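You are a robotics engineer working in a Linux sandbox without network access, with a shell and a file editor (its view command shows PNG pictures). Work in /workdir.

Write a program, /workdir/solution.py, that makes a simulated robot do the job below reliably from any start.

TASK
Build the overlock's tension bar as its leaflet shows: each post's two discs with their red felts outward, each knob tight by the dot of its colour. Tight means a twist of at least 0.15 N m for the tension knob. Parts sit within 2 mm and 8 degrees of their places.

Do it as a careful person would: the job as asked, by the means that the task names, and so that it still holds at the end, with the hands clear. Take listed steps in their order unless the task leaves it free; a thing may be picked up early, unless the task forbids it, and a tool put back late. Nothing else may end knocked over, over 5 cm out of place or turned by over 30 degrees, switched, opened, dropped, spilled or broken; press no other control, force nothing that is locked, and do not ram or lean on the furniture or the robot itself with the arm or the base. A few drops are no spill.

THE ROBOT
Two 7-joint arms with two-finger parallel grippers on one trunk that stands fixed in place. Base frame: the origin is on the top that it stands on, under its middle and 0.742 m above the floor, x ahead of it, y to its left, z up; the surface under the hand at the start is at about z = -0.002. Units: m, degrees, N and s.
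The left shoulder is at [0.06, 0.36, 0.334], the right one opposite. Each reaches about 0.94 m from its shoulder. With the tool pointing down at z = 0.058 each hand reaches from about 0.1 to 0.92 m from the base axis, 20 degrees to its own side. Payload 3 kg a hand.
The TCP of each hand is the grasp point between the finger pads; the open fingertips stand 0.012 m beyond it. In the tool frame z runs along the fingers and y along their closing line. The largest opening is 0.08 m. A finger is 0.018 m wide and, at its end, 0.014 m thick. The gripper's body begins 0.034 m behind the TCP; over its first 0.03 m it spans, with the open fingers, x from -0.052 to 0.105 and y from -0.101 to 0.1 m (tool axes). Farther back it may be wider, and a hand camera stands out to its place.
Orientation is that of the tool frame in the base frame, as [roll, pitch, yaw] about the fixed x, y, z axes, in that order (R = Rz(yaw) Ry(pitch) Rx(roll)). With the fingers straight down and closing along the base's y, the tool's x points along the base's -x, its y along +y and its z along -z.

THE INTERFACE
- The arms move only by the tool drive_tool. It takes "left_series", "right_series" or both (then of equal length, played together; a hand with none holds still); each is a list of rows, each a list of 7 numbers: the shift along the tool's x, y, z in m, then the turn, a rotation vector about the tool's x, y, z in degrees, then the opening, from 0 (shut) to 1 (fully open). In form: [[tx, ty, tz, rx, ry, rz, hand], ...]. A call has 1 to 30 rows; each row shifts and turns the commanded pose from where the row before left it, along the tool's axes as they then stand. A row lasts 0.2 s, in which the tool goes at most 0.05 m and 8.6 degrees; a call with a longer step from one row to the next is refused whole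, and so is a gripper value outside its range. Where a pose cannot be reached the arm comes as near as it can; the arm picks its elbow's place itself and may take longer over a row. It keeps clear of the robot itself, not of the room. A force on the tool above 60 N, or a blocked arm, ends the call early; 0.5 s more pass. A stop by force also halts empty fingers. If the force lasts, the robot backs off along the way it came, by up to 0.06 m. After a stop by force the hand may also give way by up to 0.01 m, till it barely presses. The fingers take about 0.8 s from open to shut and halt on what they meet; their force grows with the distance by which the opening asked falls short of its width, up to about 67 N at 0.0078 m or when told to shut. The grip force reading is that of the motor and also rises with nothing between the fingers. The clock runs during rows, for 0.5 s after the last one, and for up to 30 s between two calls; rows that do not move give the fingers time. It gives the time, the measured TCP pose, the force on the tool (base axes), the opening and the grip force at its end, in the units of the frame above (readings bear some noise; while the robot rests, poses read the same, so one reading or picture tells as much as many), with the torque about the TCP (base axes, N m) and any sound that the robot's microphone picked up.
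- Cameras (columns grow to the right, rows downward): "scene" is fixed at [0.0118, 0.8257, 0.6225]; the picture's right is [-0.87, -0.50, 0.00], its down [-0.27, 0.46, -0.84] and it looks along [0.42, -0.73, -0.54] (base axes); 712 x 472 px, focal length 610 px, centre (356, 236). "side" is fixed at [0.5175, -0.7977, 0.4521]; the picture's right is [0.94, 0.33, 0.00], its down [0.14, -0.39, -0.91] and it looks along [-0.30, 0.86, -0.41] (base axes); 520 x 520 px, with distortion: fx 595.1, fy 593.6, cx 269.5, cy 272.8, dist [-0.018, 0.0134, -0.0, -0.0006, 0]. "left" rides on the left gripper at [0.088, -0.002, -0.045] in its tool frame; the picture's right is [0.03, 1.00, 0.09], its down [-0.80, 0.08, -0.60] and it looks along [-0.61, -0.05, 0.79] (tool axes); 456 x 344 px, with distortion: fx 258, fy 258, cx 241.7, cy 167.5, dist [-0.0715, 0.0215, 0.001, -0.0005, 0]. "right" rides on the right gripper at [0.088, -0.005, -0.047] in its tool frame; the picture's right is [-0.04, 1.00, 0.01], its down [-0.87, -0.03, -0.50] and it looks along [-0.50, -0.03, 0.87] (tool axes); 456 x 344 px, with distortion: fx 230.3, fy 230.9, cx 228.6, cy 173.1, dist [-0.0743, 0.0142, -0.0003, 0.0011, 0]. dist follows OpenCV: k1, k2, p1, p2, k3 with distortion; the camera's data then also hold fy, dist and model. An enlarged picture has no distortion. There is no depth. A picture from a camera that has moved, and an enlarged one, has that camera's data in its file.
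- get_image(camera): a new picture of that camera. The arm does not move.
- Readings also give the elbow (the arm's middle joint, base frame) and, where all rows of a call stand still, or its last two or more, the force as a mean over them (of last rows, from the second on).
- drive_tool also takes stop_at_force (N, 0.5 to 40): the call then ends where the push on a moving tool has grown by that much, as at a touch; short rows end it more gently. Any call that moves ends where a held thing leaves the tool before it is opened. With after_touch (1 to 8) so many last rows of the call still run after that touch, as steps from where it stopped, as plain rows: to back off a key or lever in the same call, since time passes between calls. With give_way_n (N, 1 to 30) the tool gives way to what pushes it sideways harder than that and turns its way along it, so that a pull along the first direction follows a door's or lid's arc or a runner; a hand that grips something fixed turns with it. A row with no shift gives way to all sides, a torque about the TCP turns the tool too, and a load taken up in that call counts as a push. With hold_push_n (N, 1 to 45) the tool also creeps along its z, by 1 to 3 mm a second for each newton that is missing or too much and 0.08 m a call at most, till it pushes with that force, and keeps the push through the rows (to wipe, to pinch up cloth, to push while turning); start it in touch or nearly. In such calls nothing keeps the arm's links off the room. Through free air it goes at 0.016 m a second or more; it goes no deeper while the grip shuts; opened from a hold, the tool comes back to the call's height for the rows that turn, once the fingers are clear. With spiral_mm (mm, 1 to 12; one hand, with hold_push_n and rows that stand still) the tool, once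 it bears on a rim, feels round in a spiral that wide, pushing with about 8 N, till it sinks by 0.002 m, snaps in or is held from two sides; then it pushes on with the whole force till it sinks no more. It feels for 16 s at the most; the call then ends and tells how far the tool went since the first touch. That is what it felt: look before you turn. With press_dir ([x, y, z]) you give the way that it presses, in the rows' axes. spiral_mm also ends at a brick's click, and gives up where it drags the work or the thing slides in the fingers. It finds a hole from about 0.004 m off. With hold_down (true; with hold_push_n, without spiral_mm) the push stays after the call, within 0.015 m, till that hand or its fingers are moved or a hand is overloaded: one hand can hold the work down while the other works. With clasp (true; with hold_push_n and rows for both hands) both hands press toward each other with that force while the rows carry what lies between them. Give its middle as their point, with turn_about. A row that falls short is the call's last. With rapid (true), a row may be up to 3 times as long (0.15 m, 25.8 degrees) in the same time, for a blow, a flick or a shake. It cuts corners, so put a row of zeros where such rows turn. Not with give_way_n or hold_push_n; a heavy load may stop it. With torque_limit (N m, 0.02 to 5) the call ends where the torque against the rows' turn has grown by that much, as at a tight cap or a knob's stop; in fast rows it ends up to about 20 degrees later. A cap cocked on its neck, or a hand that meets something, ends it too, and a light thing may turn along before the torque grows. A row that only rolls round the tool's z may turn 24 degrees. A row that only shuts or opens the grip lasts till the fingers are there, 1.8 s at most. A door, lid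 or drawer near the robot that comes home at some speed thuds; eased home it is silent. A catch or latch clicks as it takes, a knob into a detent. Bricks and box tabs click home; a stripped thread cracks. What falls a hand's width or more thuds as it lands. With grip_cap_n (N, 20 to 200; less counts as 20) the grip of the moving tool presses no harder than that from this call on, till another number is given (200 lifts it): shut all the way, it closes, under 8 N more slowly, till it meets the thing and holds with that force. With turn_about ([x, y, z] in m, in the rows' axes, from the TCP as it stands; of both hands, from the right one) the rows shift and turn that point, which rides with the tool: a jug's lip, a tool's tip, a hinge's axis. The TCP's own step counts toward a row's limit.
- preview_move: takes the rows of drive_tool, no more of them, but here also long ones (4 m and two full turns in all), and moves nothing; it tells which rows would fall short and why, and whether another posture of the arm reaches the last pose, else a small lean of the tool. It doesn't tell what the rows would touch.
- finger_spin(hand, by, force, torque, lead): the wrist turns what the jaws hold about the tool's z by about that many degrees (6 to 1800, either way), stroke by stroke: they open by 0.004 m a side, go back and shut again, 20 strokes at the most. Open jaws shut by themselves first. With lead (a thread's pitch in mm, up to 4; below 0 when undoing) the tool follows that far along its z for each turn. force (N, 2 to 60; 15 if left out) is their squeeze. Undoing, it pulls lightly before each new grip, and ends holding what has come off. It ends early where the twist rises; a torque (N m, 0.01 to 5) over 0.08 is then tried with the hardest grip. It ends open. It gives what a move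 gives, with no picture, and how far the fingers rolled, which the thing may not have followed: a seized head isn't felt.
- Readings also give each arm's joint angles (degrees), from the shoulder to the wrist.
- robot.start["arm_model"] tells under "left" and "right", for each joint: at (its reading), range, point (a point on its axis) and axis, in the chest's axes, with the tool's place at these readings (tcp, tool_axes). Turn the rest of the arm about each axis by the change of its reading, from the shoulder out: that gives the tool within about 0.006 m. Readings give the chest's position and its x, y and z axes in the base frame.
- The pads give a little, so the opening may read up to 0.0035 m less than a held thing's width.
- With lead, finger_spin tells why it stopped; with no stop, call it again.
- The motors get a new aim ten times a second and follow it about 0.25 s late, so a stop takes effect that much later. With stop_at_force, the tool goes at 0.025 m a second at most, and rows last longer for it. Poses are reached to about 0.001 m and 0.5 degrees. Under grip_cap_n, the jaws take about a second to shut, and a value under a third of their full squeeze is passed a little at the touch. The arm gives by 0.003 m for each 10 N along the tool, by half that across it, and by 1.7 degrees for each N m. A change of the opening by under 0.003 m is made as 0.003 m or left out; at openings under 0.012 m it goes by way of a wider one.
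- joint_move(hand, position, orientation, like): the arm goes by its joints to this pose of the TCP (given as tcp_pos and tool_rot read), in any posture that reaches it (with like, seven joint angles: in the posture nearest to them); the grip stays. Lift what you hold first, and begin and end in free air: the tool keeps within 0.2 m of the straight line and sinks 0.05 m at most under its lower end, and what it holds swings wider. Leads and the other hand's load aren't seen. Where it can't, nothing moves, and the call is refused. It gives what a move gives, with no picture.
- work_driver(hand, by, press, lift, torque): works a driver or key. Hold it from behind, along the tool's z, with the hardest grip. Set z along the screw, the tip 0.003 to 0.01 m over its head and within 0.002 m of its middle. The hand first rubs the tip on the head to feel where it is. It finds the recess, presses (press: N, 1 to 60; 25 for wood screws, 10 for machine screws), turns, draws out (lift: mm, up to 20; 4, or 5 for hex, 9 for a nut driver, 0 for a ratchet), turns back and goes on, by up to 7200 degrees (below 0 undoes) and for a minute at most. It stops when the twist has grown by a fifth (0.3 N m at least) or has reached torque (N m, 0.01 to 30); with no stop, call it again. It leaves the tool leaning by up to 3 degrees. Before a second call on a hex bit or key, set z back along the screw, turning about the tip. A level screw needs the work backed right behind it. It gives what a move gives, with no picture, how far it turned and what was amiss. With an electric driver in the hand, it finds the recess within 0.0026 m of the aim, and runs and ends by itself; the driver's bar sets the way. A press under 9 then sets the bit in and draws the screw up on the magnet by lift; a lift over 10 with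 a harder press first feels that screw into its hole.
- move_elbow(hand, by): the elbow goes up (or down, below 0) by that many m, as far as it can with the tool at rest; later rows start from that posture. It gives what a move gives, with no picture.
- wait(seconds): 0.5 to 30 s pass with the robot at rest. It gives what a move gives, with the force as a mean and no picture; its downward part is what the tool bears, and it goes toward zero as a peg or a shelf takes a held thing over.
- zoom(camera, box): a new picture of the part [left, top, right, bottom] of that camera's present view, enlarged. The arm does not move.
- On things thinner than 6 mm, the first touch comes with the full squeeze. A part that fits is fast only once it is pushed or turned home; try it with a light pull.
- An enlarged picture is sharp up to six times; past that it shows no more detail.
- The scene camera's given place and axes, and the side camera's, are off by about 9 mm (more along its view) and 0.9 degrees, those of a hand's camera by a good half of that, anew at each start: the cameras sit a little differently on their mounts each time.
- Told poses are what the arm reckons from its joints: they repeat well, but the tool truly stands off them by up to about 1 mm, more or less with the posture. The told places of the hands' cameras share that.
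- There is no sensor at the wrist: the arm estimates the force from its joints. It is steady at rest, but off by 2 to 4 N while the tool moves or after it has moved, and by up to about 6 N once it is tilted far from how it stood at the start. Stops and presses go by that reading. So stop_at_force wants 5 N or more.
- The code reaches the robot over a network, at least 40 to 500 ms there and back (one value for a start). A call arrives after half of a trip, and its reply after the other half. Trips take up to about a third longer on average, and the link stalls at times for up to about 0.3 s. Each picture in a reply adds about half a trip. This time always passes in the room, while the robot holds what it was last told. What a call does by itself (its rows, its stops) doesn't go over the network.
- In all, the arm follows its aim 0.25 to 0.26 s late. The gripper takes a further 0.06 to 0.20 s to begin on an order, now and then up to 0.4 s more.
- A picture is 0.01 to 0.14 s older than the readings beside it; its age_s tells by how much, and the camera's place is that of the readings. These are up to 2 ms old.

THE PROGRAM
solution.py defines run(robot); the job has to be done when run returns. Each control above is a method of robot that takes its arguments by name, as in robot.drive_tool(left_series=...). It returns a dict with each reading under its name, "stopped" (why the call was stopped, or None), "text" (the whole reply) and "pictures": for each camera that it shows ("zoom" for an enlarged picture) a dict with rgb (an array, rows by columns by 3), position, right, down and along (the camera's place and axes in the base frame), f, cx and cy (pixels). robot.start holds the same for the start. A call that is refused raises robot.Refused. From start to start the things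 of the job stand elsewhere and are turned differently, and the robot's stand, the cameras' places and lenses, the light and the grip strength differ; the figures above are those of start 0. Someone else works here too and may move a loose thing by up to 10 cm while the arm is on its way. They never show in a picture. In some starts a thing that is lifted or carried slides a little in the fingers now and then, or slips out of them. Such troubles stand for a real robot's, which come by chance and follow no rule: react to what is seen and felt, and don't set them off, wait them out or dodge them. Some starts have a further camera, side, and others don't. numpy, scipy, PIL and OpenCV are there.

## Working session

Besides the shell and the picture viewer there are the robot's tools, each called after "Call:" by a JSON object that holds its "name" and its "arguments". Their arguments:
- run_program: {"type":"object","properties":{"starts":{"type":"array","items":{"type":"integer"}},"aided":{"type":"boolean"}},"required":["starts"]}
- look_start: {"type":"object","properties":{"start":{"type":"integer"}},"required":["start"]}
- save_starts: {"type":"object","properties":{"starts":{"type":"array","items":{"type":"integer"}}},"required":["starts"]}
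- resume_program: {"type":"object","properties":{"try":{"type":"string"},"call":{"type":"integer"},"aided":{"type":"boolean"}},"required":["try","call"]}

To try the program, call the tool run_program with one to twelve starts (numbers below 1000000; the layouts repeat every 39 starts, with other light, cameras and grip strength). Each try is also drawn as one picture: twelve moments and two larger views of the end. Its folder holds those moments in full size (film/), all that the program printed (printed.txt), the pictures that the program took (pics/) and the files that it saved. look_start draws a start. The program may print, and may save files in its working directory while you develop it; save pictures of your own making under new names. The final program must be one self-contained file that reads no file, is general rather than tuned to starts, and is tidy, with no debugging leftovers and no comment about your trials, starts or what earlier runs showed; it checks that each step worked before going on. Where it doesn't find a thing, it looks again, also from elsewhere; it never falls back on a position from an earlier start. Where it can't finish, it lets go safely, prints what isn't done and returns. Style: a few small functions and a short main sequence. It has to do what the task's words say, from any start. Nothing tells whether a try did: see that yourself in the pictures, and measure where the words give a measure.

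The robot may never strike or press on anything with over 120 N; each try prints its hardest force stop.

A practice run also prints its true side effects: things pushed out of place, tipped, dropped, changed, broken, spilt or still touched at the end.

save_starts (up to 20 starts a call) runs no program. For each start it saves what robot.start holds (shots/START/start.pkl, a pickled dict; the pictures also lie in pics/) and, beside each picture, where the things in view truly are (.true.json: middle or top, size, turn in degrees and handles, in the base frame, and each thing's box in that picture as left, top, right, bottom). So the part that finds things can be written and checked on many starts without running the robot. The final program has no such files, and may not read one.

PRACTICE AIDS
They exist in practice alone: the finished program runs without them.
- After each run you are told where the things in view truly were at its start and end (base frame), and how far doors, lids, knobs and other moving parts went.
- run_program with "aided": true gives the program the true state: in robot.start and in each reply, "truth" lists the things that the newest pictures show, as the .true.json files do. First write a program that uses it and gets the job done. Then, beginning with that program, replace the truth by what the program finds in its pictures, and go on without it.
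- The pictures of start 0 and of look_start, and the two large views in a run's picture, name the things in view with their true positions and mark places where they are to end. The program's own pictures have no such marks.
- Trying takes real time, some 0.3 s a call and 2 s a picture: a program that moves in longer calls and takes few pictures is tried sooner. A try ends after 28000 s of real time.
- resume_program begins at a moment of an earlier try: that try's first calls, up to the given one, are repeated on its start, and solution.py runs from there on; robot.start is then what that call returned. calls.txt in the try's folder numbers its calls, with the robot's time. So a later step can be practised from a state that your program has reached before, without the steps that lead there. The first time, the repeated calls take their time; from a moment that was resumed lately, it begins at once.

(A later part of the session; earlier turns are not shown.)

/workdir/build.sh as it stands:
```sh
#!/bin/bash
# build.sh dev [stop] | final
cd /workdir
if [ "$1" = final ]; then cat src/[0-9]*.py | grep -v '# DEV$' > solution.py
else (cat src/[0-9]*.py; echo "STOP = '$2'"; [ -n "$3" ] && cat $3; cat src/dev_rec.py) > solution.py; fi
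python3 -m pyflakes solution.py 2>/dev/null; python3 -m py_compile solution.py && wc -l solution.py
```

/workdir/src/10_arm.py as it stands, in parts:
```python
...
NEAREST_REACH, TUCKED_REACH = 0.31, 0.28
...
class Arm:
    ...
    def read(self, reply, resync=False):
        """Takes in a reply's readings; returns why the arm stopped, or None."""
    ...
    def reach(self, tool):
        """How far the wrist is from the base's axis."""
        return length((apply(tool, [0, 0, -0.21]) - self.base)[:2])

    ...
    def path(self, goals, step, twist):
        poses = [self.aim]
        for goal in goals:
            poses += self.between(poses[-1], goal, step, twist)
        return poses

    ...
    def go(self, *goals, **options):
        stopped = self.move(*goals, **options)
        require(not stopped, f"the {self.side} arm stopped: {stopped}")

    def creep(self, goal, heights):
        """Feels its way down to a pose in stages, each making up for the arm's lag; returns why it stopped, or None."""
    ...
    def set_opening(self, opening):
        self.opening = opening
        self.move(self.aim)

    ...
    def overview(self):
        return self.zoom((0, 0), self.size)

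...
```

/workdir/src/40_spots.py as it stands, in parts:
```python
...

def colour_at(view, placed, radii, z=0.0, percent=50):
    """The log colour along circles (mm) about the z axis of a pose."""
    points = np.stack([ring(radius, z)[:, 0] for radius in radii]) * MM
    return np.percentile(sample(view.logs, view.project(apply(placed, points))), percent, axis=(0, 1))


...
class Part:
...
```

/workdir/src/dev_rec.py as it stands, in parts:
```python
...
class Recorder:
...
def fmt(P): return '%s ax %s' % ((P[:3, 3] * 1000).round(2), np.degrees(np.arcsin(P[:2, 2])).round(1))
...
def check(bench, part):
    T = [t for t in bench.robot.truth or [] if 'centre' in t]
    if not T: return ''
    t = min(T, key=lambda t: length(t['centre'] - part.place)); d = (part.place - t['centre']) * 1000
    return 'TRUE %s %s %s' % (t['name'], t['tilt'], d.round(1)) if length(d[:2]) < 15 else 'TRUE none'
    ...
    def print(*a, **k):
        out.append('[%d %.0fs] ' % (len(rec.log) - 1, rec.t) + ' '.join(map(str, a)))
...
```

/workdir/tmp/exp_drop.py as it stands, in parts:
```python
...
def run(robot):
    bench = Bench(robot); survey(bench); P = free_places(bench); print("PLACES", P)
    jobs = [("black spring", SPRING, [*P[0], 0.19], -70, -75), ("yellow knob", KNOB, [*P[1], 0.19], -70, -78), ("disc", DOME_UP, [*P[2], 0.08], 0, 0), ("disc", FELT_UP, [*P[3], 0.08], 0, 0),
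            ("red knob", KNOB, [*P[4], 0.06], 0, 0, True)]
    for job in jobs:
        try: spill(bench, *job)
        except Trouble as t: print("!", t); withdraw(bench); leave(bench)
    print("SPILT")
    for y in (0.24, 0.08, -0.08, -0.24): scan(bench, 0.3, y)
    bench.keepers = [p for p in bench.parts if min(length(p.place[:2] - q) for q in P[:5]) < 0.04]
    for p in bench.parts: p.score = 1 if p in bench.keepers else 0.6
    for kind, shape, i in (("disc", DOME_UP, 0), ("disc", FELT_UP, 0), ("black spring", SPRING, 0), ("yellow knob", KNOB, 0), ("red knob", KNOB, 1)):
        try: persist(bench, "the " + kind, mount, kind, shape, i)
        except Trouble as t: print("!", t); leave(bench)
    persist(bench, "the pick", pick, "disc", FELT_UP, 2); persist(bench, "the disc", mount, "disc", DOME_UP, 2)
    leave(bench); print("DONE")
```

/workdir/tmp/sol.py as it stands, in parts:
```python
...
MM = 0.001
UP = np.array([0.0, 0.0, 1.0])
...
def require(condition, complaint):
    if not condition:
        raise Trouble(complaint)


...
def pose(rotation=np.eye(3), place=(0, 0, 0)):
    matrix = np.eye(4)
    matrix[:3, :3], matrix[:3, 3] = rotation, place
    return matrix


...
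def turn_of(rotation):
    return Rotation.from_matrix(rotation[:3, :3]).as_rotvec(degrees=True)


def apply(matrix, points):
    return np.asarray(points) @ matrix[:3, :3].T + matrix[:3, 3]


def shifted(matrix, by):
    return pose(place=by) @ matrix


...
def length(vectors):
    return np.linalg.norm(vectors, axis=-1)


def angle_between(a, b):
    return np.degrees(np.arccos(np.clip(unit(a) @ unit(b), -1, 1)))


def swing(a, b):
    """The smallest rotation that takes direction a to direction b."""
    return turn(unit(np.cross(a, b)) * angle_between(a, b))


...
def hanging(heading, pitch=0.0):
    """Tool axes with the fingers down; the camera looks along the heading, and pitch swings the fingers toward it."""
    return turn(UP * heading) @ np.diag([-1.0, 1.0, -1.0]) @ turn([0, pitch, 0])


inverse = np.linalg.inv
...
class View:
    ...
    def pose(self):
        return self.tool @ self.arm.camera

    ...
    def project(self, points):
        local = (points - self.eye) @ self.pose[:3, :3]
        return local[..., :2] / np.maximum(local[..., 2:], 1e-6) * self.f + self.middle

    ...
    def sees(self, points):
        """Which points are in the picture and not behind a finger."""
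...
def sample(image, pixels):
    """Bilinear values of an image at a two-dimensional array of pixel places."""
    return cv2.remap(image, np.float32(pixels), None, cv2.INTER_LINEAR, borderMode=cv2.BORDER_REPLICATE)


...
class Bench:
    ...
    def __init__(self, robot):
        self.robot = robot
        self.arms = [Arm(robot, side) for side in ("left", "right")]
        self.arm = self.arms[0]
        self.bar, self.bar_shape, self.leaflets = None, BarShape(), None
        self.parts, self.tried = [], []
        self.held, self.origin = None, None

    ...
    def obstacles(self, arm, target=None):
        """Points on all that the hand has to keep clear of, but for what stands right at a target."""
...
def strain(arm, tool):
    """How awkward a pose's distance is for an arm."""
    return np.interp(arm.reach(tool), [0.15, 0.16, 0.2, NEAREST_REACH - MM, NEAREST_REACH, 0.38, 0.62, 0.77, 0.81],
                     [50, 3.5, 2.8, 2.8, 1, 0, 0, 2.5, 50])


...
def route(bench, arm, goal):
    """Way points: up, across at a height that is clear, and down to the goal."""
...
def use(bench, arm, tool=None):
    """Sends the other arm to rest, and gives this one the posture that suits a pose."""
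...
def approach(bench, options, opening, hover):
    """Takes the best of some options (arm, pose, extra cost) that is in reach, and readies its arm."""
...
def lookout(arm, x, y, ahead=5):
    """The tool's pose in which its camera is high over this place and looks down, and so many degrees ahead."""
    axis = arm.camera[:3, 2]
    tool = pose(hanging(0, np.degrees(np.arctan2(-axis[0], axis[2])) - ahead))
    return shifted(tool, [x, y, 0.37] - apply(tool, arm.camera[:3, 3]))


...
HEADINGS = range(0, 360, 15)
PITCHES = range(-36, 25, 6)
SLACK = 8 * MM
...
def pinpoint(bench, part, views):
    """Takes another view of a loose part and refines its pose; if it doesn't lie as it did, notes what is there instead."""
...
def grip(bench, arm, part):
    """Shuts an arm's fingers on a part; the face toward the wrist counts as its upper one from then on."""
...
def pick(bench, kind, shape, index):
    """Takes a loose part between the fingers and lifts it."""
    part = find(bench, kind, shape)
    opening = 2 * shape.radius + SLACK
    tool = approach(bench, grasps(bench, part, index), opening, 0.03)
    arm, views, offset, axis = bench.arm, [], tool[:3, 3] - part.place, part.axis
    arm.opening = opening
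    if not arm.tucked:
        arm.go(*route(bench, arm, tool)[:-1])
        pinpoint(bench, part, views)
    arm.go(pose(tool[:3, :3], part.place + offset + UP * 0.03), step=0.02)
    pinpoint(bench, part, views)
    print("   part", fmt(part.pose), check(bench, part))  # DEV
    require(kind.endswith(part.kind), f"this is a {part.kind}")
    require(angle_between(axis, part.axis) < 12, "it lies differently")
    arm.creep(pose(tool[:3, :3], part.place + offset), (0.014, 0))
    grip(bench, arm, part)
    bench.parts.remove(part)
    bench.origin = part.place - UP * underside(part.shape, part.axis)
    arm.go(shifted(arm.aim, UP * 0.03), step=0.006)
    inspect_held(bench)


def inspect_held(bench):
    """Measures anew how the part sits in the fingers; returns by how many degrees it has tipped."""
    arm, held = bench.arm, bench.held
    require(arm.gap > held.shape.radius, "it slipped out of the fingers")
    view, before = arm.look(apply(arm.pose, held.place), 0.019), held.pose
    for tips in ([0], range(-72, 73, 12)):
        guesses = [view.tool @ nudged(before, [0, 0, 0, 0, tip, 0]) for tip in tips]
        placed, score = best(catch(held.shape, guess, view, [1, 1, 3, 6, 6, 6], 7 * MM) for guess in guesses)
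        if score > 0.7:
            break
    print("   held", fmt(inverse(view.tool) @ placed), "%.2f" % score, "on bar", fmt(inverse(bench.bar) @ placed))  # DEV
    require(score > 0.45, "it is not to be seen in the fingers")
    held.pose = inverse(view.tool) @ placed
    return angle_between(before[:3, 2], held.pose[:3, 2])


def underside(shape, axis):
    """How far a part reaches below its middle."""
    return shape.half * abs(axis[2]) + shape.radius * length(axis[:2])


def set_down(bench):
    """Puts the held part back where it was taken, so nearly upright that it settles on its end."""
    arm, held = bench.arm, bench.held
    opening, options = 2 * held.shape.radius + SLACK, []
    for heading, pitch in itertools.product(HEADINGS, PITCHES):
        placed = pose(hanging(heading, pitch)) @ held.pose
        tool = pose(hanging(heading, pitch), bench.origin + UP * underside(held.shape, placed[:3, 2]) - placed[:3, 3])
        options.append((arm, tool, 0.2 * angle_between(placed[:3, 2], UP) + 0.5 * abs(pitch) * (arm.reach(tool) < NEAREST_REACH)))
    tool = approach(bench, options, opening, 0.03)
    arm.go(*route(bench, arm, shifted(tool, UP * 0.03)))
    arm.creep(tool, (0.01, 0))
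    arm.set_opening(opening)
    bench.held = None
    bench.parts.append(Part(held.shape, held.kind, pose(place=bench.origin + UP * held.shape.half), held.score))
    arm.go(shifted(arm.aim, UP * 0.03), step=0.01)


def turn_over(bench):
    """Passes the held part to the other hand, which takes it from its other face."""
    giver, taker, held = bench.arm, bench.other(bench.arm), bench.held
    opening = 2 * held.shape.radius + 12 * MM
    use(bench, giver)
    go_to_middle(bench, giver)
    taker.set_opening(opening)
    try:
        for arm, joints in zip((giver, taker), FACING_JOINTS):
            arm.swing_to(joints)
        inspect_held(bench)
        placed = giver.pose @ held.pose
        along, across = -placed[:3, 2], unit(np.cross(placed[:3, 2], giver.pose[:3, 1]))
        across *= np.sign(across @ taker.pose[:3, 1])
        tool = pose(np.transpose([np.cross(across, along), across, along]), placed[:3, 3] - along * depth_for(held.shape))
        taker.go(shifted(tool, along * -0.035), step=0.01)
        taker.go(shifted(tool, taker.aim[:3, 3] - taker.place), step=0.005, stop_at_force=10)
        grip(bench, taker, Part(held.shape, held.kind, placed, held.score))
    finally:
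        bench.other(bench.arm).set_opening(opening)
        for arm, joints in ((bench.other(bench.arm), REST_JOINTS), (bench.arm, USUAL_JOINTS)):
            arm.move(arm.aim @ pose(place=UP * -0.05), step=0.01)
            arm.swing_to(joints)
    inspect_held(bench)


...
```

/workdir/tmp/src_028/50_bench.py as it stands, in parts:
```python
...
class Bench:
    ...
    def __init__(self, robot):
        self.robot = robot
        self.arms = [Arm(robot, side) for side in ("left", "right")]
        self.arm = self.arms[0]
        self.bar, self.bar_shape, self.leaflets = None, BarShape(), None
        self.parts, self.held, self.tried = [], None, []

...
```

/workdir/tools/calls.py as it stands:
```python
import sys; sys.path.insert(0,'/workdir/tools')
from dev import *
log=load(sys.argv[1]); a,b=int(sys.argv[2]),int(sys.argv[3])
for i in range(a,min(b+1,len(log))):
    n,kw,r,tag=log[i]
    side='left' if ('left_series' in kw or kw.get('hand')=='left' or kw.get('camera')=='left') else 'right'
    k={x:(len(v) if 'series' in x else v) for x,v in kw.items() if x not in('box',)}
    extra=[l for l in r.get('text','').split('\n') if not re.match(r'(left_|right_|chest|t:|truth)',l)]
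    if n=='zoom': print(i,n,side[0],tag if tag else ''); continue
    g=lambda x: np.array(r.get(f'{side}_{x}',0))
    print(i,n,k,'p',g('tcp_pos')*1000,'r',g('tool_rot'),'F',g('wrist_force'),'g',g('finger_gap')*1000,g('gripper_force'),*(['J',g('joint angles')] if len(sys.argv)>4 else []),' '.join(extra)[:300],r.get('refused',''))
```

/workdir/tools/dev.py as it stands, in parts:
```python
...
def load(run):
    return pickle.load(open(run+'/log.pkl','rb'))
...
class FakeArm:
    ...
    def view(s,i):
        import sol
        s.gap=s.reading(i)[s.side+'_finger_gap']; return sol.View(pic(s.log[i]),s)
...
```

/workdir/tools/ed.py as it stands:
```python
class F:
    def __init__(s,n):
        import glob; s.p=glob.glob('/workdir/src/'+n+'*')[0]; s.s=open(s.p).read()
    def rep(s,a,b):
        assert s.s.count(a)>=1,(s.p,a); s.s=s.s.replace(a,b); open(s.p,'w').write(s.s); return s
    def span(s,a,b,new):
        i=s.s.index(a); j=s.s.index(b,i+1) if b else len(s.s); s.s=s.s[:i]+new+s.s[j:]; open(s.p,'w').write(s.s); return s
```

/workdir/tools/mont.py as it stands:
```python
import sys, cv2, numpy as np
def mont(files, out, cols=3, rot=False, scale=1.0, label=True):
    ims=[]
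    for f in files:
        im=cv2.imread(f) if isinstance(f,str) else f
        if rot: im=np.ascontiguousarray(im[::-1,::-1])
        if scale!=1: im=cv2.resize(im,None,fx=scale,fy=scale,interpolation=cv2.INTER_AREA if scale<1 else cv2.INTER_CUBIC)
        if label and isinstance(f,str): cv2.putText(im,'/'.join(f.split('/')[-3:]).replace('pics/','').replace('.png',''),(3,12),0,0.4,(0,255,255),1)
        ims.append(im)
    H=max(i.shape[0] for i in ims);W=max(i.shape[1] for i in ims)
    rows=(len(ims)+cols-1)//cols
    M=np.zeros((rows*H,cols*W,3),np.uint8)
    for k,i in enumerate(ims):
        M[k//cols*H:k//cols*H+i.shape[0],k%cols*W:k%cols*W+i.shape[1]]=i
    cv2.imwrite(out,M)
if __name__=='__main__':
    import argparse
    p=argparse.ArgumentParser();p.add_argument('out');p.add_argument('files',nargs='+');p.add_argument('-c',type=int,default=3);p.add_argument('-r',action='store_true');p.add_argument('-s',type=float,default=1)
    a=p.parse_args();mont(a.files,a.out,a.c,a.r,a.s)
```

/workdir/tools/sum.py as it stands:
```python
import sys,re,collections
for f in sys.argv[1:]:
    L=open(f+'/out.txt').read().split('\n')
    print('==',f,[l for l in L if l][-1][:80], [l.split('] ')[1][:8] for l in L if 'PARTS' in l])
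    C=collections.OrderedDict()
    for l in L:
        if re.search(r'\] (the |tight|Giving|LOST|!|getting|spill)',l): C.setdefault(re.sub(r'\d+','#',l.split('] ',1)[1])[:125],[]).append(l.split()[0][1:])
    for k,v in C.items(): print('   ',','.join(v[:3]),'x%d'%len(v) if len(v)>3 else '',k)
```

```bash
cd /workdir && python3 tools/sum.py runs/030*; awk '/SPILT/{f=1} f&&/MOUNT/{m=1} f && !/creep|settle|bar \[.*yaw|held|stop:|down/ && (m&&!/spot/ || /TRUE none/ || !/ (0|180) \[/)' runs/030_start9/out.txt | cut -c1-135 | head -70
```

```text
== runs/030_start9 CRASH <run_path>.Trouble: no hand can get there []
    198  ! the left arm stopped: stopped in row # (left hand): the force on the tool passed its limit at # N (the readings are from af
    250  the disc: something keeps the fingers from it
    361  the yellow knob: it had to be stood upright first
    366  the yellow knob: it lies differently
    379,380,381 x10 the yellow knob: no hand can get there
    389  ! the yellow knob failed again and again
[206 268s] SPILT
[229 288s]     spot yellow knob knob [505.96 -67.78   9.99] ax [-72.9 -17.1] 0.95 TRUE tension knob 90 [-0.   0.2  3. ]
[236 294s]     spot blue knob knob [ 441.96 -233.31    9.5 ] ax [0.6 0.1] 0.94 TRUE none
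[241 294s] MOUNT disc 0 dome
[243 300s]   option left cost 2.2 (best 2.2) reach 0.63 lean 8 room 9.3 [   0.6106  -71.6265    0.0028 -150.2583]
[246 308s]    seen disc [ 251.34 -219.46   -3.12] ax [-0.6 -0.1] 0.87
[248 310s]    seen disc [ 250.29 -219.92   -4.69] ax [0.4 0.7] 0.89
[248 310s]    part [ 250.71 -219.75   -4.32] ax [0.  0.4] TRUE tension disc 0 [ 0.7  0.2 -0.3]
[250 313s] the disc: something keeps the fingers from it
[252 317s] MOUNT disc 0 dome
[255 325s]   option right cost 2.6 (best 2.6) reach 0.76 lean 0 room 24.4 [  0.7587  72.1248   0.0164 120.    ]
[258 335s]    seen disc [292.28 362.11  13.7 ] ax [ 0.1 -0.4] 0.92
[260 338s]    seen disc [292.67 361.95  13.62] ax [0.1 0.2] 0.87
[260 338s]    part [292.22 362.39  13.1 ] ax [ 0.4 -0.1] TRUE tension disc 0 [0.2 0.4 0.1]
[263 343s]    gap 23.9 [ 46.7  73.9  43.6  62.4 -49.5  60.9 -28.8]
[266 345s]   option right cost 5.2 (best 5.2) reach 0.44 lean 2 room 1.1 [ 0.4402 73.6403  0.0301 79.1247]
[285 366s]    on post disc [ 0.26 -0.67 10.14] ax [ 0.1 -0.2] 0.84
[285 366s] MOUNT disc 0 felt
[285 366s]    strayed right [-45.7 -24.6 126.7 144.8  42.3  28.1 -34.8]
[289 376s]   option left cost 2.4 (best 2.4) reach 0.32 lean 0 room 11.1 [  0.3227   1.4176   0.0163 -30.    ]
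[291 379s]    seen disc [382.25 368.58  13.09] ax [-0.3  0. ] 0.95
[293 381s]    seen disc [382.6  368.45  12.92] ax [-0.4 -0. ] 0.95
[293 381s]    part [382.11 368.71  13.44] ax [-0.2 -0.2] TRUE tension disc 180 [0.1 0.7 0.4]
[296 386s]    gap 25.2 [ -2.5  16.9  -0.5 165.7  -5.4  -2.4 -27.9]
[299 388s]   option left cost 1.4 (best 1.4) reach 0.32 lean 0 room 6.5 [   0.3222  -67.4163    0.0348 -115.8625]
[314 403s]    on post disc [ 0.59  0.1  13.53] ax [-0.1  0.1] 0.84
[314 403s] MOUNT black spring 0 spri
[316 408s]   option right cost 2.3 (best 2.3) reach 0.39 lean 0 room 3.5 [ 0.3931 47.2432  0.0216 60.    ]
[318 413s]    seen black spring [326.59 -71.55   3.25] ax [-0.3 -0.5] 0.90
[320 415s]    seen black spring [326.45 -71.59   2.82] ax [-0.3 -0.5] 0.93
[320 415s]    part [326.85 -70.98   2.15] ax [-0.3 -0.4] TRUE needle spring 180 [-0.1  1.   0.1]
[323 420s]    gap 16.4 [ 39.2  21.9   4.3 153.7 -15.3   4.5  -1.4]
[326 422s]   option right cost 0.2 (best 0.2) reach 0.44 lean 0 room 19.5 [ 0.4401 73.6167  0.0509 64.2747]
[345 440s]    on post white spring [-0.54  0.58 23.69] ax [ 0.  -0.7] 0.86
[345 440s] MOUNT yellow knob 0 knob
[346 440s]   option right cost 19.4 (best 19.4) reach 0.45 lean 24 room 0.5 [ 0.5304 33.2964  0.0164 17.089 ]
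[348 443s]    seen yellow knob [506.06 -67.51   7.93] ax [-72.8 -17.2] 0.96
[350 445s]    seen yellow knob [506.56 -67.52   7.48] ax [-72.5 -17.5] 0.94
[350 445s]    part [506.51 -67.44   7.43] ax [-72.8 -17.2] TRUE tension knob 90 [0.5 0.6 0.4]
[353 450s]    gap 26.0 [ 61.3  40.2 -32.1 136.1 -36.9 -18.6  60.2]
[356 452s]   option right cost 27.8 (best 27.8) reach 0.47 lean 18 room -0.1 [ 0.5315 33.292   0.0147 15.    ]
[361 461s] the yellow knob: it had to be stood upright first
[363 464s] MOUNT yellow knob 0 knob
[364 464s]   option right cost 7.3 (best 7.3) reach 0.46 lean 20 room 1.5 [ 0.5298 33.3519  0.0149 15.    ]
[366 466s]    seen yellow knob [506.89 -67.44   6.64] ax [2.2 3.5] 0.66
[366 466s]    other yellow knob knob [505.24 -67.55   8.01] ax [-75.4 -14.6] 0.96 TRUE tension knob 90 [0.2 0.4 1. ]
[366 466s] the yellow knob: it lies differently
[368 469s] MOUNT yellow knob 0 knob
[370 473s]   option left cost 18.8 (best 18.8) reach 0.58 lean 24 room 1.3 [  0.616  -44.0714   0.0144  14.6232]
[372 479s]    seen yellow knob [505.56 -67.58   8.2 ] ax [-75.4 -14.6] 0.95
[374 481s]    seen yellow knob [505.47 -67.55   7.03] ax [-74.7 -15.2] 0.94
[374 481s]    part [506.53 -67.31   6.48] ax [-75.3 -14.7] TRUE tension knob 90 [ 1.5  0.7 -0.5]
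[377 486s]    gap 26.0 [ 22.9  44.3  23.4 110.2 -74.4  36.3 118.2]
[379 488s] the yellow knob: no hand can get there
[380 491s] MOUNT yellow knob 0 knob
[380 491s] the yellow knob: no hand can get there
[381 492s] MOUNT yellow knob 0 knob
[381 492s] the yellow knob: no hand can get there
[382 493s] MOUNT yellow knob 0 knob
[382 493s] the yellow knob: no hand can get there
[383 494s] MOUNT yellow knob 0 knob
[383 494s] the yellow knob: no hand can get there
[384 496s] MOUNT yellow knob 0 knob
[384 496s] the yellow knob: no hand can get there
[385 497s] MOUNT yellow knob 0 knob
[385 497s] the yellow knob: no hand can get there
[386 498s] MOUNT yellow knob 0 knob
[386 498s] the yellow knob: no hand can get there
[387 499s] MOUNT yellow knob 0 knob
[387 499s] the yellow knob: no hand can get there
```

```bash
cd /workdir && python3 tools/calls.py runs/030_start9 188 198 j | sed "s/'position.*'like'/'like'/; s/[a-z]* joints allow[^]]*]//" | cut -c1-330; python3 tools/calls.py runs/030_start9 249 250 | cut -c1-260;  grep "^\[\(249\|250\|35[4-9]\|360\|379\) " runs/030_start9/out.txt | cut -c1-130; python3 - <<'EOF'
import sys; sys.path.insert(0,'/workdir/tools')
from dev import *
log=load('/workdir/runs/030_start9')
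print([(t['name'],t['centre'],t['tilt']) for i in (218,229) for t in log[i][2]['truth'] if 'centre' in t and t['centre'][2]<0.008])
EOF
```

```text
188 drive_tool {'right_series': 11} p [ 312.1 -147.2  190.2] r [ 180.     0.  -103.3] F [ 1.   0.9 -1.1] g 25.5 51.1 J [ 16.4 -26.4  28.1 166.8  19.6  38.5 -50.4]  
189 drive_tool {'left_series': 2} p [421.3 551.8 418.3] r [ 180.     0.2 -152.1] F [ 0.4  0.8 -1.6] g 39.5 0.0 J [  6.  -31.4 -27.9 132.9 -14.6  75.7  13.2]  
190 joint_move {'hand': 'right', 'like': [24.0, -23.0, 0.0, 158.0, 107.0, 73.0, 0.0]} p [376.4 -38.3 377.3] r [ 90.6 -47.7 179.7] F [-0.3  0.1  2. ] g 25.5 51.8 J [ 23.9 -23.    0.2 158.1 107.2  73.1   0.2]  
191 joint_move {'hand': 'left', 'like': [24.0, -23.0, 0.0, 158.0, 107.0, 73.0, -90.0]} p [377.1  39.  377.4] r [-90.8  42.7 179.5] F [ 2.  -1.1 -2.5] g 39.5 0.1 J [ 24.8 -23.1  -0.7 158.  107.   72.5 -90.2]  
192 zoom r 
193 drive_tool {'left_series': 24} p [395.8 -24.8 381.3] r [-130.6  -15.1   73.6] F [ 2.3  1.1 -1.4] g 39.5 0.0 J [  2.1  39.6  59.5  76.8  -4.4 124.9 -32. ]  stops so far: 1, the hardest at 70 N stopped in row 17 (left hand): the force on the tool passed its limit at 70 N (the readings are from after the stop) (hand on the othe
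194 drive_tool {'left_series': 2} p [395.  -24.7 381.7] r [-130.2  -15.9   72.4] F [ 1.9  0.  -1.5] g 39.5 0.1 J [  3.2  40.1  59.2  75.9  -5.1 126.3 -32. ]  stops so far: 1, the hardest at 70 N 
195 drive_tool {'left_series': 7} p [428.3 -44.9 412.7] r [-130.2  -15.8   72.4] F [ 1.6  1.  -0.9] g 39.5 0.1 J [ 14.9  49.1  55.4  52.1  -8.7 138.5 -30.3]  stops so far: 1, the hardest at 70 N 
196 joint_move {'hand': 'left', 'like': [-28.0, -27.0, 0.0, 133.0, 0.0, 74.0, 0.0]} p [421.5 553.1 419.3] r [-179.9   -0.1 -151.9] F [ 1.7  0.2 -2.1] g 39.5 0.1 J [-27.6 -26.9  -0.5 132.9  -0.1  74.1   0.1] stops so far: 1, the hardest at 70 N 
197 drive_tool {'right_series': 7} p [ 370.6 -108.5  364.2] r [ 82.4 -47.6 178.4] F [-0.2  0.5  2. ] g 25.5 52.3 J [ 18.8 -28.7  -6.9 167.6 106.5  78.7  -4.3]  stops so far: 1, the hardest at 70 N 
198 joint_move {'hand': 'right', 'like': [40.0, -25.0, 0.0, 168.0, 0.0, 37.0, -45.0]} p [ 309.4 -149.5  190.7] r [-180.     0.1  -95.1] F [-0.2  0.6 -1.4] g 25.5 52.1 J [ 39.4 -25.    0.9 168.1   0.7  36.8 -45.3] stops so far: 1, the hardest at 70 N 
249 drive_tool {'left_series': 5, 'stop_at_force': 8} p [ 251.  -219.8   13.6] r [-174.3    5.2   30.4] F [ 0.   0.2 -0.1] g 34.3 0.0 left joints allow a turn about the tool's z of: [160.0, -230.0] stops so far: 1, the hardest at 70 N 
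250 drive_tool {'left_series': 5, 'stop_at_force': 8} p [ 251.4 -219.9   10.1] r [-174.4    5.2   30.4] F [0.  0.1 0.3] g 34.3 0.0 left joints allow a turn about the tool's z of: [160.0, -230.0] stops so far: 1, the hardest at 70 N stopped in row 3 (left hand)
[249 312s]    creep 14 [-0.16  0.08  0.45]
[250 313s]    stop: stopped in row 3 (left hand): the force on the tool changed by as much as was asked; the commanded pose now li
[250 313s]    creep 0 [ 0.24 -0.02 10.95]
[250 313s] the disc: something keeps the fingers from it
[355 452s]    held [-0.27  0.    7.08] ax [67.8  0. ] 0.96 on bar [253.56  23.19  20.71] ax [-47. -43.]
[356 452s]   option right cost 27.8 (best 27.8) reach 0.47 lean 18 room -0.1 [ 0.5315 33.292   0.0147 15.    ]
[358 456s]    creep 10 [-0.45 -0.53 -0.08]
[359 458s]    creep 0 [0.15 0.27 0.22]
[379 488s]    held [0.71 0.14 6.3 ] ax [65.9 -0.8] 0.93 on bar [253.31  23.35  20.  ] ax [-48.8 -41.2]
[379 488s] the yellow knob: no hand can get there
[('tension disc', [0.25, -0.22, -0.004], 0), ('tension disc', [0.24, 0.15, -0.004], 180), ('needle spring', [0.327, -0.072, 0.002], 180), ('tension knob', [0.506, -0.068, 0.007], 90), ('tension disc', [0.25, -0.22, -0.004], 0), ('tension disc', [0.24, 0.15, -0.004], 180), ('needle spring', [0.327, -0.072, 0.002], 180), ('tension knob', [0.506, -0.068, 0.007], 90)]
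```

```bash
cd /workdir && python3 - <<'EOF'
import sys; sys.path.insert(0,'tools')
from ed import F
f=F('40')
f.rep('def colour_at','''def bare_places(view, z):
    """Places on a level in the middle of the table, with how much the colour varies about each."""
    places = np.mgrid[200:420:30, -240:241:30, 0:1].reshape(3, -1).T * MM + UP * z
    places = places[view.sees(places)]
    patch = np.mgrid[-24:25:1.5, -24:25:1.5, 0:1].reshape(3, -1).T * MM
    return places, np.ptp(sample(view.logs, view.project(places[:, None] + patch)), axis=1).max(1)


def colour_at''')
F('50').rep('''self.parts, self.tried = [], []
        self.held, self.origin = None, None''','self.parts, self.held, self.tried = [], None, []')
f=F('70')
f.rep("along, across = -placed[:3, 2],","along, across = placed[:3, 2],")
f.rep('''        taker.go(shifted(tool, along * -0.035)''','''        require(length(turn_of(inverse(taker.pose) @ tool)) < 45, "it sits too far askew to be passed on")
        taker.go(shifted(tool, along * -0.035)''')
f.span('    arm, views, offset, axis','def inspect_held','''    arm, views, place, axis = bench.arm, [], part.place, part.axis

    def grasp():
        require(kind.endswith(part.kind), f"this is a {part.kind}")
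        require(angle_between(axis, part.axis) < 12, "it lies differently")
        return pose(swing(axis, part.axis), part.place) @ shifted(tool, -place)

    arm.opening = opening
    if not arm.tucked:
        arm.go(*route(bench, arm, tool)[:-1])
        pinpoint(bench, part, views)
    arm.go(shifted(grasp(), UP * 0.03), step=0.02)
    pinpoint(bench, part, views)
    print("   part", fmt(part.pose), check(bench, part))  # DEV
    arm.creep(grasp(), (0.014, 0))
    grip(bench, arm, part)
    bench.parts.remove(part)
    arm.go(shifted(arm.aim, UP * 0.03), step=0.006)
    inspect_held(bench)


''')
f.span('def underside','def turn_over','''def set_down(bench):
    """Puts the held part on a bare, open place, so nearly upright that it settles on its end."""
    arm, held = bench.arm, bench.held
    use(bench, arm)
    arm.go(*route(bench, arm, lookout(arm, 0.3, 0)))
    places, unrest = bare_places(arm.overview(), bench.table)
    room = length((places[:, None] - bench.obstacles(arm))[..., :2]).min(1)
    costs = 20 * unrest + np.interp(room, [0, 0.04, 0.08], [50, 5, 0]) + [3 * strain(arm, pose(hanging(0), place)) for place in places]
    opening, options = 2 * held.shape.radius + SLACK, []
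    for index, heading, pitch in itertools.product(np.argsort(costs)[:6], HEADINGS[::2], PITCHES):
        axis, offset = (hanging(heading, pitch) @ held.pose[:3, 2:]).T
        tool = pose(hanging(heading, pitch), places[index] + UP * (held.shape.half * axis[2] + held.shape.radius * length(axis[:2])) - offset)
        options.append((arm, tool, costs[index] - costs.min() + 0.25 * angle_between(axis, UP) + 50 * (arm.reach(tool) < NEAREST_REACH)))
    tool = approach(bench, options, opening, 0.03)
    arm.go(*route(bench, arm, shifted(tool, UP * 0.03)), step=0.02)
    arm.creep(tool, (0,))
    bench.parts.append(Part(held.shape, held.kind, pose(place=apply(arm.pose, held.place)), held.score))
    bench.held = None
    arm.set_opening(opening)
    arm.go(shifted(arm.aim, UP * 0.03), step=0.01)


''')
s=open('tmp/exp_drop.py').read()
s=s.replace("    for p in bench.parts: p.score = 1 if p in bench.keepers else 0.6\n","    for p in bench.parts: p.score = 1 if p in bench.keepers else 0.01\n")
open('tmp/exp_drop.py','w').write(s)
EOF
./build.sh dev x tmp/exp_drop.py
cat > tools/tail.sh <<'EOF'
#!/bin/bash
# tail.sh RUN from to : the log without routine lines
awk -v a=$2 -v b=$3 '{n=substr($1,2)+0} n>=a && n<=b && !/creep [1-9]|settle|bar \[.*yaw|   down|   seen|stop:/ && !(/spot/ && / (0|180) \[/ && !/bonk/) && !(/held/ && p) {print} {if (/held/) p=1; else if (/gap|MOUNT/) p=0}' $1/out.txt | sed 's/ on bar.*//; s/  */ /g' | cut -c1-${4:-120}
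EOF
chmod +x tools/tail.sh
```

```text
1404 solution.py
```

Call:
{"name": "run_program", "arguments": {"starts": [9,4], "aided": true}}

```text
start 9: the program ran to its end; ended at 589 s after 481 calls; force stops 0; side effects: none; picture: runs/031_start9/film.png
truly, at the start (base frame, m): tension bar middle [0.266, 0.019, 0.024], turned -26.0 degrees; tension disc middle [0.292, 0.362, 0.013], turned 102.0 degrees; tension disc middle [0.382, 0.367, 0.013], turned -67.0 degrees; needle spring middle [0.493, -0.298, 0.01], turned -23.0 degrees; tension disc middle [0.385, 0.316, 0.013], turned 107.0 degrees; tension disc middle [0.296, 0.31, 0.013], turned -61.0 degrees; needle spring middle [0.35, -0.19, 0.01], turned 29.0 degrees; tension disc middle [0.299, 0.257, 0.013], turned -80.0 degrees; tension disc middle [0.389, 0.264, 0.013], turned 107.0 degrees; looper spring middle [0.407, -0.17, 0.01], turned 35.0 degrees; tension disc middle [0.392, 0.212, 0.013], turned 93.0 degrees; tension disc middle [0.303, 0.206, 0.013], turned -99.0 degrees; looper spring middle [0.333, -0.259, 0.01], turned 165.0 degrees; tension knob middle [0.449, -0.17, 0.011], turned -34.0 degrees; tension knob middle [0.452, -0.304, 0.011], turned 145.0 degrees; tension knob middle [0.479, -0.221, 0.011], turned -42.0 degrees
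truly, at the end (base frame, m): tension bar middle [0.267, 0.02, 0.024], turned -26.0 degrees; tension disc middle [0.292, 0.362, 0.013], turned 102.0 degrees; tension disc middle [0.185, 0.063, 0.03], turned -154.0 degrees; needle spring middle [0.493, -0.298, 0.01], turned -23.0 degrees; tension disc middle [0.185, 0.063, 0.026], turned 70.0 degrees; tension disc middle [0.24, 0.151, -0.004], turned -111.0 degrees; needle spring middle [0.185, 0.063, 0.04], turned -83.0 degrees; tension disc middle [0.299, 0.257, 0.013], turned -80.0 degrees; tension disc middle [0.296, 0.009, 0.026], turned 137.0 degrees; looper spring middle [0.407, -0.17, 0.01], turned 35.0 degrees; tension disc middle [0.392, 0.212, 0.013], turned 93.0 degrees; tension disc middle [0.303, 0.206, 0.013], turned -99.0 degrees; looper spring middle [0.333, -0.259, 0.01], turned 165.0 degrees; tension knob middle [0.185, 0.063, 0.063], turned -81.0 degrees; tension knob middle [0.24, 0.036, 0.063], turned 140.0 degrees; tension knob middle [0.479, -0.221, 0.011], turned -42.0 degrees
real 532 s [481 589s] DONE

start 4: the program ran to its end; ended at 814 s after 506 calls; force stops 0; side effects: none; picture: runs/031_start4/film.png
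truly, at the start (base frame, m): tension bar middle [0.274, 0.033, 0.025], turned -73.0 degrees; tension disc middle [0.376, -0.135, 0.013], turned 78.0 degrees; tension disc middle [0.463, -0.116, 0.013], turned -76.0 degrees; needle spring middle [0.24, 0.23, 0.01], turned 114.0 degrees; tension disc middle [0.475, -0.166, 0.013], turned -95.0 degrees; tension disc middle [0.387, -0.185, 0.013], turned 93.0 degrees; needle spring middle [0.291, 0.297, 0.01], turned -88.0 degrees; tension disc middle [0.399, -0.236, 0.013], turned 106.0 degrees; tension disc middle [0.486, -0.217, 0.013], turned 90.0 degrees; looper spring middle [0.261, 0.339, 0.01], turned -128.0 degrees; tension disc middle [0.498, -0.267, 0.013], turned -85.0 degrees; tension disc middle [0.41, -0.287, 0.013], turned -61.0 degrees; looper spring middle [0.437, -0.321, 0.002], turned -4.0 degrees; tension knob middle [0.31, 0.403, 0.012], turned 13.0 degrees; tension knob middle [0.402, 0.247, 0.012], turned -120.0 degrees; tension knob middle [0.329, 0.241, 0.012], turned 120.0 degrees
truly, at the end (base frame, m): tension bar middle [0.274, 0.033, 0.025], turned -73.0 degrees; tension disc middle [0.25, 0.123, 0.03], turned 162.0 degrees; tension disc middle [0.463, -0.116, 0.013], turned -76.0 degrees; needle spring middle [0.25, 0.123, 0.04], turned -170.0 degrees; tension disc middle [0.249, 0.123, 0.026], turned -139.0 degrees; tension disc middle [0.287, 0.004, 0.026], turned -48.0 degrees; needle spring middle [0.38, 0.165, 0.002], turned -87.0 degrees; tension disc middle [0.399, -0.236, 0.013], turned 106.0 degrees; tension disc middle [0.486, -0.217, 0.013], turned 90.0 degrees; looper spring middle [0.261, 0.339, 0.01], turned -128.0 degrees; tension disc middle [0.498, -0.267, 0.013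], turned -85.0 degrees; tension disc middle [0.301, -0.179, -0.004], turned -99.0 degrees; looper spring middle [0.437, -0.321, 0.002], turned -4.0 degrees; tension knob middle [0.437, 0.264, 0.007], turned 177.0 degrees; tension knob middle [0.268, 0.063, 0.063], turned -69.0 degrees; tension knob middle [0.329, 0.241, 0.012], turned 120.0 degrees
real 696 s [506 814s] DONE
```

```bash
cd /workdir && python3 tools/sum.py runs/031*; tools/tail.sh runs/031_start9 185 999 | head -70
```

```text
== runs/031_start4 [506 814s] DONE []
    124  ! the right arm stopped: out of reach
    273  the disc: it does not go over the post
    345,347,349 x12 the yellow knob: no hand can get there
    369  ! the yellow knob failed again and again
== runs/031_start9 [481 589s] DONE []
[191 237s] gap 25.7 [ 28.6 -17.9 4.5 153.5 116.3 68.9 -92.5]
[197 249s] held [-0.35 0.11 10.32] ax [-0.2 -0.1] 0.92
[200 257s] SPILT
[212 266s] spot red knob bonk [245.4 147.25 13.13] ax [ 1.2 -2.2] 0.81 TRUE tension disc 180 [ 5.4 -3.7 17.1]
[221 278s] spot red knob bonk [309.65 -96.63 6.2 ] ax [-0.2 0.1] 0.96 TRUE tension knob 180 [0.7 1.4 3.2]
[231 284s] spot blue knob knob [ 441.91 -233.31 9.54] ax [ 0.6 -0.1] 0.93 TRUE none
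[236 284s] MOUNT disc 0 dome
[238 290s] option left cost 1.6 (best 1.6) reach 0.61 lean 0 room 21.4 [ 0.6109 -71.6716 0.0083 -120. ]
[243 300s] part [ 250.4 -220.03 -4.29] ax [-0. -0.] TRUE tension disc 0 [ 0.4 -0. -0.3]
[245 304s] creep 0 [ 0.4 -0.27 7.09]
[246 305s] gap 25.2 [ 63. 42.1 8.4 110.5 -12.4 28.2 -39.5]
[248 308s] held [-0.67 0.06 10.83] ax [1. 0.] 0.86
[249 308s] option left cost 0.8 (best 0.8) reach 0.32 lean 1 room 8.7 [ 0.3219 -67.3048 0.0372 -115.8868]
[264 322s] on post disc [0.07 0.05 9.51] ax [-0.2 0.5] 0.76
[264 322s] MOUNT disc 0 felt
[265 322s] option left cost 2.1 (best 2.1) reach 0.32 lean 0 room 11.4 [ 0.3226 1.3674 0.0167 -30. ]
[269 328s] part [382.88 367.9 12.67] ax [-0.5 0.1] TRUE tension disc 180 [ 0.9 -0.1 -0.3]
[271 331s] creep 0 [ 0.42 -0.2 -0.27]
[272 333s] gap 25.2 [ -0.6 17.5 1.4 165.5 8.3 -3. -37.6]
[274 335s] held [0.59 0.11 3.15] ax [ 0.3 -0.1] 0.89
[275 335s] option left cost 2.0 (best 2.0) reach 0.32 lean 0 room 5.0 [ 0.3229 -67.4288 0.0327 -115.8512]
[291 351s] on post disc [ 0.79 0.03 13.46] ax [-0.1 -0. ] 0.84
[291 351s] MOUNT black spring 0 spri
[293 356s] option right cost 1.8 (best 1.8) reach 0.39 lean 0 room 4.7 [ 0.3893 48.4986 0.0195 60. ]
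[297 363s] part [317.81 -68.23 2.07] ax [-0.1 -0.9] TRUE needle spring 180 [0.8 0.8 0.1]
[299 367s] creep 0 [-0.01 -0.17 0.33]
[300 368s] gap 16.4 [ 29.4 22.7 10.7 152.3 -38.8 6.7 17.6]
[302 370s] held [ 0.47 0.01 11.19] ax [ 0.5 -0.2] 0.94
[303 370s] option right cost 0.2 (best 0.2) reach 0.44 lean 1 room 19.2 [ 0.4406 73.6009 0.051 64.1343]
[322 387s] on post white spring [ 0.54 0.11 23.75] ax [-0. -0.5] 0.87
[322 387s] MOUNT yellow knob 0 knob
[323 387s] option right cost 3.9 (best 3.9) reach 0.46 lean 20 room 6.5 [ 0.5307 35.0279 0.0147 15. ]
[327 392s] part [497.72 -53.91 3.58] ax [-0.3 -0. ] TRUE tension knob 0 [0.7 0.1 0.6]
[329 396s] creep 0 [ 0.54 -0.1 -0.44]
[330 397s] gap 25.2 [ 49.8 36.5 -22.8 128.1 -74.4 -7.4 93.6]
[332 399s] held [ 1.11 -0.04 11.49] ax [-19.7 -0.1] 0.99
[332 399s] strayed right [ 41.2 29.5 -13.7 132.1 -68.8 -1.5 84.2]
[335 404s] option right cost 0.4 (best 0.4) reach 0.37 lean 20 room 16.6 [ 0.4378 73.7151 0.0744 64.078 ]
[349 417s] on post yellow knob [-0.25 -0.38 46.79] ax [-0.3 0.2] 0.95
[349 417s] MOUNT red knob 1 knob
[353 427s] spot red knob bonk [244.96 147.95 10.63] ax [ 1.1 -3.7] 0.84 TRUE tension disc 180 [ 5. -3.1 14.6]
[354 427s] spot spring spri [158.77 59.21 4.3 ] ax [18.3 4.8] 0.69 TRUE none
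[362 439s] spot red knob bonk [309.83 -96.68 6.48] ax [-0.2 0.2] 0.96 TRUE tension knob 180 [0.8 1.3 3.5]
[382 458s] spot blue knob knob [ 441.98 -232.99 9.39] ax [0.5 0. ] 0.93 TRUE none
[399 472s] option right cost 0.3 (best 0.3) reach 0.36 lean 0 room 18.6 [ 0.3629 46.4728 0.017 90. ]
[403 481s] part [309.2 -97.18 4.05] ax [-0.3 -0.1] TRUE tension knob 180 [0.2 0.8 1.1]
[405 484s] creep 0 [ 0.2 -0.22 -0.15]
[406 486s] gap 25.7 [ 58.6 20.3 -4.6 157.6 30.9 2.7 -66.5]
[408 488s] held [-0.09 -0.07 10.5 ] ax [-0.4 0. ] 0.97
[416 504s] gap 25.2 [ 26.7 -18.2 6.4 153.3 115.9 68.3 -91.5]
[422 516s] held [-0.03 0.08 10.75] ax [0.8 0.8] 0.93
[423 516s] option left cost 0.2 (best 0.2) reach 0.37 lean 1 room 10.0 [ 0.3707 -61.0532 0.0741 -115.8654]
[438 527s] on post red knob [ 0.6 0.1 46.86] ax [ 0.1 -0. ] 0.94
[439 527s] option left cost 0.7 (best 0.7) reach 0.34 lean 0 room 8.4 [ 0.3437 -16.2239 0.0162 -30. ]
[443 533s] part [389.67 264.47 13.17] ax [-0.2 -0.2] TRUE tension disc 180 [0.7 0.5 0.2]
[445 537s] creep 0 [-0.77 -0.67 0.43]
[446 538s] gap 25.5 [ 17.8 18.1 0.8 162.5 9.4 -0.8 -21.2]
[448 540s] held [-0.22 0.1 4.34] ax [ 0.2 -0.1] 0.92
[448 540s] MOUNT disc 2 dome
[453 550s] held [-0.25 0.09 4.38] ax [0.1 0. ] 0.93
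[456 556s] gap 25.5 [ 27.9 -16. 6.7 151.7 117.7 68.7 -93.3]
[462 568s] held [-0.02 0.13 3.6 ] ax [ 0.4 -0.1] 0.94
[463 568s] option right cost 12.1 (best 12.1) reach 0.44 lean 0 room -0.6 [ 0.4378 57.3404 0.0292 3.9212]
[480 584s] on post disc [-0.36 0.05 9.97] ax [-0.2 -0.2] 0.79
[481 589s] DONE
```

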